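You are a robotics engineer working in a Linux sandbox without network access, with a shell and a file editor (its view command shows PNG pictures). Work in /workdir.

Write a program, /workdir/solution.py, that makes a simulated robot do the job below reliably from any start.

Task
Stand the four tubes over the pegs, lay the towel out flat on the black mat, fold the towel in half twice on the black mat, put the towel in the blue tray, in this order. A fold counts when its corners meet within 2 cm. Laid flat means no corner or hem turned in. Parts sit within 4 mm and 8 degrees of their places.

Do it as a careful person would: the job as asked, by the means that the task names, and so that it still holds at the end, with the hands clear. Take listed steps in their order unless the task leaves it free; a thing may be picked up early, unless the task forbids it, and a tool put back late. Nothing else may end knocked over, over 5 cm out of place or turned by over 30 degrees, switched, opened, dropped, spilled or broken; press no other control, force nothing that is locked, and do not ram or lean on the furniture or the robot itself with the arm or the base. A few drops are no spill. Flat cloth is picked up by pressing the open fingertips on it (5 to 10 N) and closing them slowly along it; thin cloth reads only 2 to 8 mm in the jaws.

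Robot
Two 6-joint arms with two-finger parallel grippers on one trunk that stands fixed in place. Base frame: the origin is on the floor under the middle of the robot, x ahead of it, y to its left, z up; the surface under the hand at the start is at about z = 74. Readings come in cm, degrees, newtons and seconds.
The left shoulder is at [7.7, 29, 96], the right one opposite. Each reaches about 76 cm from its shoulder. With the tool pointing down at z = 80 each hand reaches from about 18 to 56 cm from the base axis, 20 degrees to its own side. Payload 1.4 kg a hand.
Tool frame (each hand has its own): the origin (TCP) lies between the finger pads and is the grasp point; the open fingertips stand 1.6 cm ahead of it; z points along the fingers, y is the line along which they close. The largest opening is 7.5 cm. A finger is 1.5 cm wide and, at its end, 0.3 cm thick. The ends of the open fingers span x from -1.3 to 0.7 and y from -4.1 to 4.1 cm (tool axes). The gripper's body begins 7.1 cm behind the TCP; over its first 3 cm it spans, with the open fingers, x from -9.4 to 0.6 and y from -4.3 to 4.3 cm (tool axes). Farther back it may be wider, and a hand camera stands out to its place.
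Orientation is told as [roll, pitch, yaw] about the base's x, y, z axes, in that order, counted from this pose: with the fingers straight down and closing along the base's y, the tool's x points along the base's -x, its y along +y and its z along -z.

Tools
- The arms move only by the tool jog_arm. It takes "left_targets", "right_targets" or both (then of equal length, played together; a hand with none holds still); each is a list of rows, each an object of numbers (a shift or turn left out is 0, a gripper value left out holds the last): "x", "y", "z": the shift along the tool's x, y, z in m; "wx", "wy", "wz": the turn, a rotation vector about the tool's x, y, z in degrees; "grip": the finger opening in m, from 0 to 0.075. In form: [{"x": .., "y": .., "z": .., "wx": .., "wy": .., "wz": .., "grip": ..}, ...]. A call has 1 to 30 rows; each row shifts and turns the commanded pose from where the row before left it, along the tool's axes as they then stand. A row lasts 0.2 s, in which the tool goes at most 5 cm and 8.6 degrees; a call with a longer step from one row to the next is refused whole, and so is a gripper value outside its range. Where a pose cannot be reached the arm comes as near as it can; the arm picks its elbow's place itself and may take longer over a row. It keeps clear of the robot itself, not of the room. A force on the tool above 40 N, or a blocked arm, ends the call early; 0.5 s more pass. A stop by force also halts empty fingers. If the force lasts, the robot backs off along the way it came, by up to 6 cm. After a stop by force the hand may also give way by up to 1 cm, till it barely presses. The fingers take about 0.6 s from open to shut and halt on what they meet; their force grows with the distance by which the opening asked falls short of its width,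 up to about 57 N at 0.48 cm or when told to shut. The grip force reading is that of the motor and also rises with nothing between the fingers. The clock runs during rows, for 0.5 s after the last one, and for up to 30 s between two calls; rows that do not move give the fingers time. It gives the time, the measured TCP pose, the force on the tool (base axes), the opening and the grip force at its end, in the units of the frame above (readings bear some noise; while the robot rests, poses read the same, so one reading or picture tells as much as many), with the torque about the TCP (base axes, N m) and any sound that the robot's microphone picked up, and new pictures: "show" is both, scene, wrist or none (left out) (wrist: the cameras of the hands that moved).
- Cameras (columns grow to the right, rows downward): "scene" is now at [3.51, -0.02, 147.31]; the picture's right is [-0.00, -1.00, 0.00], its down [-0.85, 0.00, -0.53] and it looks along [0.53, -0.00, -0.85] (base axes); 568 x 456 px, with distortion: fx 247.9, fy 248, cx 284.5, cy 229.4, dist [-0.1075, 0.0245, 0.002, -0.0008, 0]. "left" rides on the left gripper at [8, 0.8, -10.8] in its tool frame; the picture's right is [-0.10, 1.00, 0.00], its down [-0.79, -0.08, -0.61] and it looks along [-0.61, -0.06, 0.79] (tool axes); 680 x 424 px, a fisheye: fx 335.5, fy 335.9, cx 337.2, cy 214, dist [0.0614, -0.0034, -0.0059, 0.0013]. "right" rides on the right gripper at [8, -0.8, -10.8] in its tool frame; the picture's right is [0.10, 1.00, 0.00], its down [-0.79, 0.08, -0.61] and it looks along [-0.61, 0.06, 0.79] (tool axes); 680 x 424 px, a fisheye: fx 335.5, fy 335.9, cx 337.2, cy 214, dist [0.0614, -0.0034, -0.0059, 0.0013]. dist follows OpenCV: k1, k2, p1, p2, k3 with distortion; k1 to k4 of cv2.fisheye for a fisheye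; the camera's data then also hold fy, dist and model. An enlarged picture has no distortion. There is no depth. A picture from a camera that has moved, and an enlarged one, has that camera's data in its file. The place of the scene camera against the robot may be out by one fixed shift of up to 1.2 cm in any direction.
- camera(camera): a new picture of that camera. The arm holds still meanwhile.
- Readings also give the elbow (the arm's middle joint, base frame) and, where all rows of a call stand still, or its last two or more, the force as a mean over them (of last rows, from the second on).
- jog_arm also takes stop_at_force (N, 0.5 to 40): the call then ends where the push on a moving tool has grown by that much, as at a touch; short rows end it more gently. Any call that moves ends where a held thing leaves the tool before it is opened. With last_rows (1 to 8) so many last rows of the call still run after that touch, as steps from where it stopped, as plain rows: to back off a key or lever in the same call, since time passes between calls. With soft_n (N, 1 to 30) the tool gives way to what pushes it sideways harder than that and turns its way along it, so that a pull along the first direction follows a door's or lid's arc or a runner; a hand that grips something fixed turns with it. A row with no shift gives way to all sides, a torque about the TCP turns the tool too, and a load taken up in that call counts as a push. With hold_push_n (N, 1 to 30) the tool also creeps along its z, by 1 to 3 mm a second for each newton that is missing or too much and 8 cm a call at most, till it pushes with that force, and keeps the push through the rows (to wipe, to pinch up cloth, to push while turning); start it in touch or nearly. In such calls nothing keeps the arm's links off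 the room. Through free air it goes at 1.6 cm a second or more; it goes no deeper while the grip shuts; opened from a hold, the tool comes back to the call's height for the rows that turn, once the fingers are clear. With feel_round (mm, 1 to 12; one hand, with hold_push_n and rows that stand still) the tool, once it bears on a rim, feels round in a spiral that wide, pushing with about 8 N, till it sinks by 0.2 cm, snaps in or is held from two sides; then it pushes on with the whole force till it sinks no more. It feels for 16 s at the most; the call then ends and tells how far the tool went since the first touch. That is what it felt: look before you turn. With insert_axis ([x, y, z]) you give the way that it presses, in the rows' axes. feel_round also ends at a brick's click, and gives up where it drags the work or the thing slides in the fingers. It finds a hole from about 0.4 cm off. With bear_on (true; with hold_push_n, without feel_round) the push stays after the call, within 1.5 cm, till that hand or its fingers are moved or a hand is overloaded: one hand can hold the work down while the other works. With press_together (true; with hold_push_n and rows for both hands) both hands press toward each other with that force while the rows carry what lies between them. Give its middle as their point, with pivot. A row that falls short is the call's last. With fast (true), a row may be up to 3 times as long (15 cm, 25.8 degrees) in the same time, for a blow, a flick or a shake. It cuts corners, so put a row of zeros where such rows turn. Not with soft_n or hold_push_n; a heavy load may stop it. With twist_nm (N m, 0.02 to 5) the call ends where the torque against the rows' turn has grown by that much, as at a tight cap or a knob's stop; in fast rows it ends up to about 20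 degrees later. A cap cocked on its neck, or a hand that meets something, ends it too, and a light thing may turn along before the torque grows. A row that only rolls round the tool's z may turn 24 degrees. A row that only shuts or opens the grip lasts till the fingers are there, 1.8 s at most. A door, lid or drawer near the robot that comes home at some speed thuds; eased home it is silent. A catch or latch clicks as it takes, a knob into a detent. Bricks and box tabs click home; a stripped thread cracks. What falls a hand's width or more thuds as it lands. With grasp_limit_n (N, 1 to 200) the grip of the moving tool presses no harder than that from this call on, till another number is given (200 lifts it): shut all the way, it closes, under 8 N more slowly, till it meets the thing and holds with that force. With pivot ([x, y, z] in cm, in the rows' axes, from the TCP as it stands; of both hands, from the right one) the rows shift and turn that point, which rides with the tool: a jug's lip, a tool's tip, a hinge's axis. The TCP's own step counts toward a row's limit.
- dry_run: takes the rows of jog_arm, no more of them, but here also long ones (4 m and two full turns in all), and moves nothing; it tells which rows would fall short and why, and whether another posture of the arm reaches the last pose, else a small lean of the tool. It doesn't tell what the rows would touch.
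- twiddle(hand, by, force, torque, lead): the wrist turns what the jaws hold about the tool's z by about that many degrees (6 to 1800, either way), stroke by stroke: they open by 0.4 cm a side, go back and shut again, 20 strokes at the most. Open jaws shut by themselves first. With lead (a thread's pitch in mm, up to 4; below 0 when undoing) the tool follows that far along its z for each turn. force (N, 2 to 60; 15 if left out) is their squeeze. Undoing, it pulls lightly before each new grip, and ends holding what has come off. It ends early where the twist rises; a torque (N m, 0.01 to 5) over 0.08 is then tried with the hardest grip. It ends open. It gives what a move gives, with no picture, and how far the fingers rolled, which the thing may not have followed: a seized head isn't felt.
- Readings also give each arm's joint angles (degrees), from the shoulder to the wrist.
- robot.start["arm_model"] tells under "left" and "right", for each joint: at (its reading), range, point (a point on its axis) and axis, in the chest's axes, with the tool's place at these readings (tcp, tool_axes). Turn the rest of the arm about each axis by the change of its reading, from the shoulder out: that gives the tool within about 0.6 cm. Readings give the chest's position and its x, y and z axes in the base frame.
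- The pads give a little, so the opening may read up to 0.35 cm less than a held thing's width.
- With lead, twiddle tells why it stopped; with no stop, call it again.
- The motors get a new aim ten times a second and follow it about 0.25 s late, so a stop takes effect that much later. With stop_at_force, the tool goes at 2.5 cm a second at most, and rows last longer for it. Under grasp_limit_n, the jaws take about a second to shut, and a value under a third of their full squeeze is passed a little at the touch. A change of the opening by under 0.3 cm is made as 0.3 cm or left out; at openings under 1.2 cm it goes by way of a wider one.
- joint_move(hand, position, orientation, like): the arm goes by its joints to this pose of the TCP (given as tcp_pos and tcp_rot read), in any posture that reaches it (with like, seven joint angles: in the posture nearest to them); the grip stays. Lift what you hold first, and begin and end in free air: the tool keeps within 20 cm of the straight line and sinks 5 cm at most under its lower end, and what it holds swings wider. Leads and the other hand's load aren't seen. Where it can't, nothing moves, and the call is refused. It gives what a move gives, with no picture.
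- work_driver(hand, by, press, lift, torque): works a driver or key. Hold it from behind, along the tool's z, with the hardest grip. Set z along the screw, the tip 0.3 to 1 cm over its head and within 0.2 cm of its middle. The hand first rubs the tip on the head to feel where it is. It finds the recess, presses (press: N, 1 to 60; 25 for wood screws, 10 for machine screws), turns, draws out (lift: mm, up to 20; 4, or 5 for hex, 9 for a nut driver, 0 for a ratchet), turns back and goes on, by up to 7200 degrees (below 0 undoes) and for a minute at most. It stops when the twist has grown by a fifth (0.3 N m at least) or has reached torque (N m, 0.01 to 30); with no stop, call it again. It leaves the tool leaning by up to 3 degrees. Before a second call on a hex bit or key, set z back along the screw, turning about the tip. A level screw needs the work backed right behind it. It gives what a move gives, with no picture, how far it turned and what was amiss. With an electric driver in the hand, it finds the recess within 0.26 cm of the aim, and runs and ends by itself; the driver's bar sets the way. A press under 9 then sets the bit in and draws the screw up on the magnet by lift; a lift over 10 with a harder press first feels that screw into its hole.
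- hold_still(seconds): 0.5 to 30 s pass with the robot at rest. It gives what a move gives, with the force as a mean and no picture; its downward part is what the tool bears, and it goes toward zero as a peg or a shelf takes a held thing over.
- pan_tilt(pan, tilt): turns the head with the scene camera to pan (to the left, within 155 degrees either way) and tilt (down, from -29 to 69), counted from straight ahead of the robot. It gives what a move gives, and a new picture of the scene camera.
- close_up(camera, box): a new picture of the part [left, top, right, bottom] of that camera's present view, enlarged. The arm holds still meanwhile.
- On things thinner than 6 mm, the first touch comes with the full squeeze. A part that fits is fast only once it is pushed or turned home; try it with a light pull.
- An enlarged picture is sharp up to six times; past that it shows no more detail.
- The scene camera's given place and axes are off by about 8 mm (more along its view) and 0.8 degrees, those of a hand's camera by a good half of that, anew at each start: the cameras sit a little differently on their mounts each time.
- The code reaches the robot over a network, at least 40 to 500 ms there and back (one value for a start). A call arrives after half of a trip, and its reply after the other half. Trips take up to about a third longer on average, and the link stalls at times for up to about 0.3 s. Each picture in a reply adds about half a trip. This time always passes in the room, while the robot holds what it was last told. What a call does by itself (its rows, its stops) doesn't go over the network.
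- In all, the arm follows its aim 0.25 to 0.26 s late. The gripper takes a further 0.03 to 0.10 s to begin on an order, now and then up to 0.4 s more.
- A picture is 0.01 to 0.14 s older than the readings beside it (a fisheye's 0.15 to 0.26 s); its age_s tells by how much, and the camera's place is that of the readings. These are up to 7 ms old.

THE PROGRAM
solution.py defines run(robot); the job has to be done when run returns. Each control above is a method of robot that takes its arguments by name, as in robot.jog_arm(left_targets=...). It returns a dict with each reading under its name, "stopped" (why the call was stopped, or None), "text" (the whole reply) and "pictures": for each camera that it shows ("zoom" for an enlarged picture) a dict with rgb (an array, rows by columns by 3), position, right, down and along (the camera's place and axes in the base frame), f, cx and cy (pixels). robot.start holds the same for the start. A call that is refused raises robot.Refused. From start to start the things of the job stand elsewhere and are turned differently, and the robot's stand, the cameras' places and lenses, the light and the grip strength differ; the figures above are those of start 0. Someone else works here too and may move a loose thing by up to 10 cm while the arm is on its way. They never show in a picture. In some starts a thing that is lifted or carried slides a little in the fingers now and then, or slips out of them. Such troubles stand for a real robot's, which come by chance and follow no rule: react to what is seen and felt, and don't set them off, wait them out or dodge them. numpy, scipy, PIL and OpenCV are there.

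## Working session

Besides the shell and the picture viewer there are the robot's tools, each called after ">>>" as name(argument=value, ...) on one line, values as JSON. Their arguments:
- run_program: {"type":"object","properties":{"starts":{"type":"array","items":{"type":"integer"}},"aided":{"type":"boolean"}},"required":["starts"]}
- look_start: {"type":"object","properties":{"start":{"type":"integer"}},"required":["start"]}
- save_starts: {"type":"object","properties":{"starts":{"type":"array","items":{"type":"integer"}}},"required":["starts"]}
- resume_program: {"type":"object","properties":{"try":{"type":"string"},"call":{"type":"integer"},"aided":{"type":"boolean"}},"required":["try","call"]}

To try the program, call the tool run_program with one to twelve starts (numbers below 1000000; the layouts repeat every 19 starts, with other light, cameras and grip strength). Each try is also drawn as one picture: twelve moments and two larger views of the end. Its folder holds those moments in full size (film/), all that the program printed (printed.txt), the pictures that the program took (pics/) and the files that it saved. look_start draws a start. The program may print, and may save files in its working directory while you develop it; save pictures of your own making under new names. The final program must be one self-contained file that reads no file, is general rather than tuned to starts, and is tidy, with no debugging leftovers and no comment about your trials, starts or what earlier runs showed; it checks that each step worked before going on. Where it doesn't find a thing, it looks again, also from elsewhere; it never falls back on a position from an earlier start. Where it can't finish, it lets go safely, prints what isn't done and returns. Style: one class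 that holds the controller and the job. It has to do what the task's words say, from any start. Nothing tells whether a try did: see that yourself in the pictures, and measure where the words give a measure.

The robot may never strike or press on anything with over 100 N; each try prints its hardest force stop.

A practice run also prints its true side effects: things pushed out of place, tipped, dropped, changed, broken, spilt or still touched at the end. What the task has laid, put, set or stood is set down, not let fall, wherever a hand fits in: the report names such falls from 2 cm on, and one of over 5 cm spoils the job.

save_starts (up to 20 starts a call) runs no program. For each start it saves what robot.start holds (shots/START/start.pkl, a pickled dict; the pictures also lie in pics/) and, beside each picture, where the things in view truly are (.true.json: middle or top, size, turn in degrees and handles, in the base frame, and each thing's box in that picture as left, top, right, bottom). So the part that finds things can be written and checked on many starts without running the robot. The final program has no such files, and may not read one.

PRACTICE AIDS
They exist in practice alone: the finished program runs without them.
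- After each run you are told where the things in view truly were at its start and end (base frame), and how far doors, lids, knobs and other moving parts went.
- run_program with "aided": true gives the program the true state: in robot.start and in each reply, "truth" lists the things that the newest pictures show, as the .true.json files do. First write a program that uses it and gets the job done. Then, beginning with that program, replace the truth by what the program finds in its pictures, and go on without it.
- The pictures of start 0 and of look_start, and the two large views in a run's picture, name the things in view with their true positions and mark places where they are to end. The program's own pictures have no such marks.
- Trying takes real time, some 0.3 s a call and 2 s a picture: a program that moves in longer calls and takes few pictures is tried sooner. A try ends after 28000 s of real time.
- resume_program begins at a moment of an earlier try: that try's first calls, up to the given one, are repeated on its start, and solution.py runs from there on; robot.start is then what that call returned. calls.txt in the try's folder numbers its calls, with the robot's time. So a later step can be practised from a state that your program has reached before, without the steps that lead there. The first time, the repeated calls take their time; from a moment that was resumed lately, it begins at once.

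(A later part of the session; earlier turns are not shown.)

>>> run_program(starts=[144,145,146,147,148,149,150,151,152,153,154,155], aided=true)

```text
start 144: the program ran to its end; ended at 1369 s after 833 calls; force stops 2, the hardest at 40 N; side effects: none; picture: runs/141_start144/film.png
truly, at the start (base frame, cm): peg drainer middle [44.4, -34.3, 76.5], turned -172.0 degrees; rinsed tube middle [33.6, -28.2, 77.3], turned -97.0 degrees; rinsed tube middle [27.6, -39.0, 77.3], turned -36.0 degrees; rinsed tube middle [33.7, -36.3, 77.3], turned -105.0 degrees; rinsed tube middle [26.9, -31.0, 77.3], turned -162.0 degrees; towel middle [49.2, 32.5, 75.9], its own corners [[45.1, 38.2, 77.2], [43.3, 24.1, 74.5], [56.6, 23.2, 74.5], [57.0, 40.3, 74.8]], 30% lying open; black mat top [38.0, -1.5, 74.3], turned -90.0 degrees; tray top [28.0, 34.3, 74.4], turned -87.0 degrees; blue tray middle [28.0, 34.3, 75.1], turned -87.0 degrees; low tub middle [49.6, 32.3, 76.0], turned -93.0 degrees
truly, at the end (base frame, cm): peg drainer middle [44.3, -34.4, 76.5], turned -172.0 degrees; rinsed tube middle [47.0, -31.0, 78.7], turned -164.0 degrees; rinsed tube middle [41.9, -37.9, 78.7], turned 24.0 degrees; rinsed tube middle [47.9, -36.9, 78.7], turned -104.0 degrees; rinsed tube middle [40.9, -31.9, 78.7], turned -82.0 degrees; towel middle [33.1, -8.9, 74.8], its own corners [[26.2, -15.9, 74.8], [26.7, -16.0, 75.1], [27.1, -17.1, 74.9], [27.4, -17.0, 75.0]], 27% lying open; black mat top [38.0, -1.5, 74.3], turned -90.0 degrees; tray top [28.0, 34.4, 74.4], turned -87.0 degrees; blue tray middle [28.0, 34.4, 75.1], turned -87.0 degrees; low tub middle [49.5, 32.5, 76.0], turned -93.0 degrees
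while spreading the towel: stopped in row 3 (right hand): the force on the tool passed its limit at 40 N (the readings are from after the stop); the commanded pose is now the measured one
while spreading the towel: a pose was out of reach
while spreading the towel: stopped in row 3 (left hand): the force on the tool passed its limit at 40 N (the readings are from after the stop); the commanded pose is now the measured one

start 145: the program ran to its end; ended at 1369 s after 717 calls; force stops 0; side effects: none; picture: runs/141_start145/film.png
truly, at the start (base frame, cm): peg drainer middle [65.3, -37.4, 76.5], turned -105.0 degrees; rinsed tube middle [54.5, -36.4, 77.3], turned 60.0 degrees; rinsed tube middle [27.7, -33.0, 77.3], turned -28.0 degrees; rinsed tube middle [30.6, -39.2, 77.3], turned 121.0 degrees; rinsed tube middle [48.9, -31.4, 77.3], turned -161.0 degrees; towel middle [62.8, 27.0, 75.9], its own corners [[58.6, 32.5, 77.2], [57.3, 18.3, 74.5], [70.7, 18.0, 74.5], [70.4, 35.1, 74.8]], 31% lying open; black mat top [43.0, -6.5, 74.3], turned -90.0 degrees; tray top [32.9, 27.4, 74.4], turned -91.0 degrees; blue tray middle [32.9, 27.4, 75.1], turned -91.0 degrees
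truly, at the end (base frame, cm): peg drainer middle [65.3, -37.4, 76.5], turned -105.0 degrees; rinsed tube middle [67.4, -41.3, 78.7], turned 81.0 degrees; rinsed tube middle [61.7, -39.6, 78.7], turned 34.0 degrees; rinsed tube middle [63.3, -33.7, 78.7], turned -179.0 degrees; rinsed tube middle [69.0, -35.5, 78.7], turned 178.0 degrees; towel middle [32.8, 27.4, 75.0], its own corners [[26.7, 18.0, 74.6], [27.0, 20.4, 75.0], [27.2, 20.7, 75.5], [26.6, 18.9, 74.5]], 28% lying open; black mat top [43.0, -6.5, 74.3], turned -90.0 degrees; tray top [32.9, 27.4, 74.4], turned -91.0 degrees; blue tray middle [32.9, 27.4, 75.1], turned -91.0 degrees

start 146: the program ran to its end; ended at 1304 s after 814 calls; force stops 0; side effects: none; picture: runs/141_start146/film.png
truly, at the start (base frame, cm): peg drainer middle [50.7, -27.8, 76.5], turned 46.0 degrees; rinsed tube middle [38.9, -27.8, 77.3], turned -121.0 degrees; rinsed tube middle [36.4, -21.7, 77.3], turned -62.0 degrees; rinsed tube middle [32.1, -34.3, 77.3], turned 110.0 degrees; rinsed tube middle [30.0, -24.9, 77.3], turned -169.0 degrees; towel middle [59.6, 40.8, 75.9], its own corners [[56.2, 46.9, 77.2], [52.9, 33.0, 74.5], [66.1, 30.8, 74.5], [68.2, 47.7, 74.8]], 30% lying open; black mat top [43.0, 3.5, 74.3], turned -90.0 degrees; tray top [33.0, 37.4, 74.4], turned -91.0 degrees; blue tray middle [33.0, 37.4, 75.1], turned -91.0 degrees
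truly, at the end (base frame, cm): peg drainer middle [43.1, -27.0, 76.5], turned 30.0 degrees; rinsed tube middle [44.3, -23.0, 78.7], turned 144.0 degrees; rinsed tube middle [47.2, -28.0, 78.7], turned -101.0 degrees; rinsed tube middle [42.2, -31.2, 78.7], turned 169.0 degrees; rinsed tube middle [39.1, -26.0, 78.7], turned 92.0 degrees; towel middle [34.7, 36.4, 74.9], its own corners [[31.4, 29.4, 75.2], [29.7, 27.4, 74.5], [29.4, 27.2, 75.0], [29.3, 28.2, 75.3]], 28% lying open; black mat top [43.0, 3.5, 74.3], turned -90.0 degrees; tray top [33.0, 37.4, 74.4], turned -91.0 degrees; blue tray middle [33.0, 37.4, 75.1], turned -91.0 degrees
while spreading the towel: stopped in row 4 (left hand): the held thing left the tool; the commanded pose is now the measured one

start 147: the program ran to its end; ended at 1409 s after 822 calls; force stops 2, the hardest at 40 N; side effects: none; picture: runs/141_start147/film.png
truly, at the start (base frame, cm): peg drainer middle [57.1, -28.5, 76.5], turned 89.0 degrees; rinsed tube middle [28.0, -25.4, 77.3], turned 93.0 degrees; rinsed tube middle [39.2, -25.8, 77.3], turned 179.0 degrees; rinsed tube middle [38.0, -20.1, 77.3], turned -1.0 degrees; rinsed tube middle [33.7, -26.2, 77.3], turned 157.0 degrees; towel middle [58.9, 40.1, 75.9], its own corners [[53.7, 44.8, 77.2], [54.9, 30.6, 74.5], [68.2, 32.6, 74.5], [64.9, 49.4, 74.8]], 31% lying open; black mat top [43.0, 3.5, 74.3], turned -90.0 degrees; tray top [33.8, 39.3, 74.4], turned -96.0 degrees; blue tray middle [33.8, 39.3, 75.1], turned -96.0 degrees
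truly, at the end (base frame, cm): peg drainer middle [57.1, -28.6, 76.5], turned 89.0 degrees; rinsed tube middle [54.2, -31.6, 78.7], turned 22.0 degrees; rinsed tube middle [60.1, -31.6, 78.7], turned 166.0 degrees; rinsed tube middle [54.2, -25.5, 78.7], turned -2.0 degrees; rinsed tube middle [60.2, -25.7, 78.7], turned 136.0 degrees; towel middle [44.3, 2.5, 74.5], its own corners [[56.9, 20.3, 74.4], [57.8, -12.6, 74.4], [33.6, -14.1, 75.7], [33.7, 18.1, 74.9]], 98% lying open; black mat top [43.0, 3.5, 74.3], turned -90.0 degrees; tray top [33.8, 39.3, 74.4], turned -96.0 degrees; blue tray middle [33.8, 39.3, 75.1], turned -96.0 degrees
while spreading the towel: stopped in row 7 (left hand): the force on the tool passed its limit at 40 N (the readings are from after the stop); the commanded pose is now the measured one
while spreading the towel: a pose was out of reach
while spreading the towel: stopped in row 14 (left hand): the arm was blocked (arm near the other arm); the commanded pose is now the measured one
while spreading the towel: stopped in row 4 (left hand): the held thing left the tool; the commanded pose is now the measured one
while spreading the towel: stopped in row 4 (left hand): the force on the tool passed its limit at 40 N (the readings are from after the stop); the commanded pose is now the measured one

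start 148: the program ran to its end; ended at 1392 s after 855 calls; force stops 0; side effects: none; picture: runs/141_start148/film.png
truly, at the start (base frame, cm): peg drainer middle [69.0, -32.3, 76.5], turned -27.0 degrees; rinsed tube middle [40.6, -32.8, 77.3], turned 28.0 degrees; rinsed tube middle [29.9, -23.9, 77.3], turned 165.0 degrees; rinsed tube middle [50.2, -39.1, 77.3], turned -73.0 degrees; rinsed tube middle [53.4, -32.7, 77.3], turned 84.0 degrees; towel middle [56.0, 36.4, 75.9], its own corners [[51.8, 42.0, 77.2], [50.5, 27.8, 74.5], [63.9, 27.4, 74.5], [63.6, 44.5, 74.8]], 30% lying open; black mat top [48.0, -1.5, 74.3], turned -90.0 degrees; tray top [36.6, 32.6, 74.4], turned -90.0 degrees; blue tray middle [36.6, 32.6, 75.1], turned -90.0 degrees
truly, at the end (base frame, cm): peg drainer middle [69.0, -32.3, 76.5], turned -27.0 degrees; rinsed tube middle [73.0, -31.0, 78.7], turned 40.0 degrees; rinsed tube middle [64.9, -33.6, 78.7], turned 125.0 degrees; rinsed tube middle [70.3, -36.4, 78.7], turned -54.0 degrees; rinsed tube middle [67.7, -28.2, 78.7], turned 54.0 degrees; towel middle [42.2, 1.7, 74.6], its own corners [[56.7, -13.9, 74.4], [51.6, 18.3, 74.4], [35.7, 17.2, 74.6], [35.1, -14.6, 77.2]], 83% lying open; black mat top [48.0, -1.5, 74.3], turned -90.0 degrees; tray top [36.2, 34.6, 74.4], turned -90.0 degrees; blue tray middle [36.2, 34.6, 75.1], turned -90.0 degrees; low tub middle [56.4, 36.3, 76.0], turned -90.0 degrees
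while spreading the towel: stopped in row 4 (right hand): the held thing left the tool; the commanded pose is now the measured one
while spreading the towel: a pose was out of reach

start 149: the program ran to its end; ended at 1088 s after 668 calls; force stops 1, the hardest at 40 N; side effects: none; picture: runs/141_start149/film.png
truly, at the start (base frame, cm): peg drainer middle [50.9, -25.7, 76.5], turned 89.0 degrees; rinsed tube middle [31.3, -28.6, 77.3], turned -176.0 degrees; rinsed tube middle [24.1, -24.3, 77.3], turned -8.0 degrees; rinsed tube middle [31.9, -22.6, 77.3], turned 89.0 degrees; rinsed tube middle [40.3, -33.5, 77.3], turned -150.0 degrees; towel middle [51.8, 36.5, 75.9], its own corners [[47.5, 42.1, 77.2], [46.2, 27.9, 74.5], [59.6, 27.6, 74.5], [59.3, 44.6, 74.8]], 30% lying open; black mat top [38.0, 3.5, 74.3], turned -90.0 degrees; tray top [28.0, 38.1, 74.4], turned -83.0 degrees; blue tray middle [28.0, 38.1, 75.1], turned -83.0 degrees; low tub middle [52.2, 36.4, 76.0], turned -90.0 degrees
truly, at the end (base frame, cm): peg drainer middle [55.0, -24.6, 76.5], turned 77.0 degrees; rinsed tube middle [33.4, -21.4, 77.3], turned 137.0 degrees; rinsed tube middle [51.3, -26.8, 78.7], turned -161.0 degrees; rinsed tube middle [57.2, -28.2, 78.7], turned 83.0 degrees; rinsed tube middle [58.6, -22.6, 78.7], turned -145.0 degrees; towel middle [27.0, 30.6, 75.7], its own corners [[16.7, 27.9, 77.5], [22.2, 27.3, 76.6], [19.5, 34.9, 77.4], [18.1, 28.7, 77.0]], 27% lying open; black mat top [38.0, 3.5, 74.3], turned -90.0 degrees; tray top [27.9, 38.2, 74.4], turned -83.0 degrees; blue tray middle [27.9, 38.2, 75.1], turned -83.0 degrees; low tub middle [52.2, 36.4, 76.0], turned -90.0 degrees
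while spreading the towel: stopped in row 5 (right hand): the force on the tool passed its limit at 40 N (the readings are from after the stop); the commanded pose is now the measured one

start 150: the program ran to its end; ended at 1423 s after 713 calls; force stops 0; side effects: none; picture: runs/141_start150/film.png
truly, at the start (base frame, cm): peg drainer middle [56.6, -33.3, 76.5], turned -2.0 degrees; rinsed tube middle [31.7, -38.7, 77.3], turned 162.0 degrees; rinsed tube middle [37.4, -39.0, 77.3], turned -5.0 degrees; rinsed tube middle [36.3, -32.9, 77.3], turned -143.0 degrees; rinsed tube middle [33.6, -27.7, 77.3], turned -156.0 degrees; towel middle [67.8, 32.2, 75.9], its own corners [[65.3, 38.7, 77.2], [60.1, 25.4, 74.5], [72.9, 21.4, 74.5], [77.3, 37.9, 74.8]], 31% lying open; black mat top [48.0, -1.5, 74.3], turned -90.0 degrees; tray top [40.6, 34.6, 74.4], turned -92.0 degrees; blue tray middle [40.6, 34.6, 75.1], turned -92.0 degrees
truly, at the end (base frame, cm): peg drainer middle [56.6, -33.3, 76.5], turned -2.0 degrees; rinsed tube middle [53.7, -30.2, 78.7], turned 174.0 degrees; rinsed tube middle [53.6, -36.4, 78.7], turned 15.0 degrees; rinsed tube middle [59.9, -30.3, 78.7], turned -164.0 degrees; rinsed tube middle [59.6, -36.3, 78.7], turned -116.0 degrees; towel middle [44.8, 0.6, 74.5], its own corners [[57.6, 18.5, 74.4], [57.7, -14.2, 75.5], [32.8, -16.2, 74.6], [32.8, 15.8, 75.6]], 100% lying open; black mat top [48.0, -1.5, 74.3], turned -90.0 degrees; tray top [40.6, 34.5, 74.4], turned -92.0 degrees; blue tray middle [40.6, 34.5, 75.1], turned -92.0 degrees

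start 151: the program ran to its end; ended at 1207 s after 720 calls; force stops 1, the hardest at 40 N; side effects: none; picture: runs/141_start151/film.png
truly, at the start (base frame, cm): peg drainer middle [53.9, -27.7, 76.5], turned 34.0 degrees; rinsed tube middle [31.3, -23.7, 77.3], turned -152.0 degrees; rinsed tube middle [32.9, -32.2, 77.3], turned 153.0 degrees; rinsed tube middle [26.1, -24.4, 77.3], turned -16.0 degrees; rinsed tube middle [38.4, -25.4, 77.3], turned -179.0 degrees; towel middle [51.0, 38.1, 75.9], its own corners [[45.5, 42.5, 77.2], [47.6, 28.4, 74.5], [60.7, 31.1, 74.5], [56.4, 47.7, 74.8]], 31% lying open; black mat top [38.0, 3.5, 74.3], turned -90.0 degrees; tray top [29.7, 39.5, 74.4], turned -89.0 degrees; blue tray middle [29.7, 39.5, 75.1], turned -89.0 degrees; low tub middle [51.4, 38.0, 76.0], turned -77.0 degrees
truly, at the end (base frame, cm): peg drainer middle [53.9, -27.7, 76.5], turned 34.0 degrees; rinsed tube middle [53.1, -31.9, 78.7], turned -151.0 degrees; rinsed tube middle [54.8, -23.4, 78.7], turned 82.0 degrees; rinsed tube middle [49.8, -27.0, 78.7], turned -96.0 degrees; rinsed tube middle [58.2, -28.5, 78.7], turned 171.0 degrees; towel middle [30.5, 38.4, 75.1], its own corners [[23.9, 30.8, 74.8], [23.6, 31.5, 74.8], [24.5, 31.3, 75.4], [24.0, 31.2, 74.6]], 26% lying open; black mat top [38.0, 3.5, 74.3], turned -90.0 degrees; tray top [29.7, 39.5, 74.4], turned -89.0 degrees; blue tray middle [29.7, 39.5, 75.1], turned -89.0 degrees; low tub middle [51.4, 38.0, 76.0], turned -77.0 degrees
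while spreading the towel: stopped in row 5 (right hand): the force on the tool passed its limit at 40 N (the readings are from after the stop); the commanded pose is now the measured one

start 152: the program ran to its end; ended at 1178 s after 714 calls; force stops 0; side effects: none; picture: runs/141_start152/film.png
truly, at the start (base frame, cm): peg drainer middle [66.3, -32.8, 76.5], turned 90.0 degrees; rinsed tube middle [45.4, -31.3, 77.3], turned -108.0 degrees; rinsed tube middle [31.6, -30.6, 77.3], turned 51.0 degrees; rinsed tube middle [37.0, -29.9, 77.3], turned -127.0 degrees; rinsed tube middle [47.9, -38.4, 77.3], turned 74.0 degrees; towel middle [62.6, 33.7, 75.9], its own corners [[57.6, 38.6, 77.2], [58.4, 24.4, 74.5], [71.7, 26.0, 74.5], [68.9, 42.9, 74.8]], 31% lying open; black mat top [48.0, -1.5, 74.3], turned -90.0 degrees; tray top [38.8, 33.5, 74.4], turned -94.0 degrees; blue tray middle [38.8, 33.5, 75.1], turned -94.0 degrees
truly, at the end (base frame, cm): peg drainer middle [66.3, -32.8, 76.5], turned 89.0 degrees; rinsed tube middle [63.4, -35.7, 78.7], turned -77.0 degrees; rinsed tube middle [63.5, -29.8, 78.7], turned 5.0 degrees; rinsed tube middle [69.3, -30.0, 78.7], turned -132.0 degrees; rinsed tube middle [69.4, -35.9, 78.7], turned 65.0 degrees; towel middle [39.1, 33.2, 75.0], its own corners [[32.8, 24.9, 75.5], [33.1, 26.5, 75.3], [31.9, 27.2, 75.6], [33.1, 25.4, 75.1]], 27% lying open; black mat top [48.0, -1.5, 74.3], turned -90.0 degrees; tray top [38.8, 33.6, 74.4], turned -94.0 degrees; blue tray middle [38.8, 33.6, 75.1], turned -94.0 degrees

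start 153: the program ran to its end; ended at 1277 s after 773 calls; force stops 0; side effects: none; picture: runs/141_start153/film.png
truly, at the start (base frame, cm): peg drainer middle [68.2, -32.3, 76.5], turned -11.0 degrees; rinsed tube middle [46.2, -39.5, 77.3], turned 118.0 degrees; rinsed tube middle [52.4, -36.0, 77.3], turned 145.0 degrees; rinsed tube middle [30.0, -38.7, 77.3], turned -11.0 degrees; rinsed tube middle [38.3, -31.7, 77.3], turned 26.0 degrees; towel middle [61.9, 27.5, 75.9], its own corners [[57.2, 32.6, 77.2], [57.3, 18.4, 74.5], [70.6, 19.3, 74.5], [68.7, 36.3, 74.8]], 31% lying open; black mat top [43.0, -6.5, 74.3], turned -90.0 degrees; tray top [34.4, 28.4, 74.4], turned -92.0 degrees; blue tray middle [34.4, 28.4, 75.1], turned -92.0 degrees; low tub middle [62.4, 27.4, 76.0], turned -85.0 degrees
truly, at the end (base frame, cm): peg drainer middle [68.2, -32.4, 76.5], turned -11.0 degrees; rinsed tube middle [70.5, -36.0, 78.7], turned 168.0 degrees; rinsed tube middle [65.8, -29.0, 78.7], turned 156.0 degrees; rinsed tube middle [64.6, -34.7, 78.7], turned 37.0 degrees; rinsed tube middle [71.6, -30.1, 78.7], turned 16.0 degrees; towel middle [37.4, -13.2, 74.8], its own corners [[31.5, -22.1, 74.9], [31.9, -21.2, 75.1], [31.2, -19.4, 74.8], [31.6, -21.5, 74.7]], 26% lying open; black mat top [43.0, -6.5, 74.3], turned -90.0 degrees; tray top [34.4, 28.4, 74.4], turned -92.0 degrees; blue tray middle [34.4, 28.4, 75.1], turned -92.0 degrees

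start 154: the program ran to its end; ended at 1085 s after 634 calls; force stops 0; side effects: none; picture: runs/141_start154/film.png
truly, at the start (base frame, cm): peg drainer middle [73.7, -27.7, 76.5], turned 117.0 degrees; rinsed tube middle [43.6, -26.2, 77.3], turned -38.0 degrees; rinsed tube middle [42.5, -32.7, 77.3], turned 111.0 degrees; rinsed tube middle [42.1, -38.9, 77.3], turned 159.0 degrees; rinsed tube middle [30.5, -29.0, 77.3], turned 176.0 degrees; towel middle [66.2, 34.8, 75.9], its own corners [[62.0, 40.4, 77.2], [60.7, 26.2, 74.5], [74.0, 25.8, 74.5], [73.8, 42.9, 74.8]], 30% lying open; black mat top [48.0, -1.5, 74.3], turned -90.0 degrees; tray top [38.2, 33.1, 74.4], turned -96.0 degrees; blue tray middle [38.2, 33.1, 75.1], turned -96.0 degrees
truly, at the end (base frame, cm): peg drainer middle [71.4, -27.7, 76.5], turned 120.0 degrees; rinsed tube middle [70.5, -31.9, 78.7], turned -8.0 degrees; rinsed tube middle [72.6, -23.8, 78.7], turned 101.0 degrees; rinsed tube middle [75.4, -28.9, 78.7], turned 168.0 degrees; rinsed tube middle [67.5, -26.6, 78.7], turned 106.0 degrees; towel middle [37.6, -7.7, 74.8], its own corners [[32.2, -16.9, 74.7], [31.2, -15.0, 74.5], [30.7, -14.1, 74.9], [31.4, -16.0, 74.8]], 29% lying open; black mat top [48.0, -1.5, 74.3], turned -90.0 degrees; tray top [37.9, 33.6, 74.4], turned -96.0 degrees; blue tray middle [37.9, 33.6, 75.1], turned -96.0 degrees

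start 155: the program ran to its end; ended at 1649 s after 788 calls; force stops 1, the hardest at 40 N; side effects: none; picture: runs/141_start155/film.png
truly, at the start (base frame, cm): peg drainer middle [62.3, -29.4, 76.5], turned 109.0 degrees; rinsed tube middle [26.5, -30.2, 77.3], turned -111.0 degrees; rinsed tube middle [50.4, -34.0, 77.3], turned -137.0 degrees; rinsed tube middle [28.7, -37.2, 77.3], turned -163.0 degrees; rinsed tube middle [37.0, -30.3, 77.3], turned -27.0 degrees; towel middle [59.8, 31.7, 75.9], its own corners [[55.1, 36.9, 77.2], [55.0, 22.7, 74.5], [68.4, 23.4, 74.5], [66.7, 40.4, 74.8]], 31% lying open; black mat top [43.0, -1.5, 74.3], turned -90.0 degrees; tray top [35.1, 34.4, 74.4], turned -94.0 degrees; blue tray middle [35.1, 34.4, 75.1], turned -94.0 degrees; low tub middle [60.2, 31.6, 76.0], turned -86.0 degrees
truly, at the end (base frame, cm): peg drainer middle [62.3, -29.4, 76.5], turned 109.0 degrees; rinsed tube middle [58.6, -27.4, 78.7], turned 149.0 degrees; rinsed tube middle [66.2, -31.3, 78.7], turned -157.0 degrees; rinsed tube middle [60.6, -33.1, 78.7], turned -93.0 degrees; rinsed tube middle [64.2, -25.5, 78.7], turned -26.0 degrees; towel middle [36.3, 32.1, 75.0], its own corners [[30.5, 23.9, 76.5], [30.6, 24.0, 76.5], [31.1, 25.2, 76.2], [30.6, 24.4, 74.9]], 25% lying open; black mat top [43.0, -1.5, 74.3], turned -90.0 degrees; tray top [35.1, 34.4, 74.4], turned -94.0 degrees; blue tray middle [35.1, 34.4, 75.1], turned -94.0 degrees
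while spreading the towel: stopped in row 5 (left hand): the force on the tool passed its limit at 40 N (the readings are from after the stop); the commanded pose is now the measured one
```

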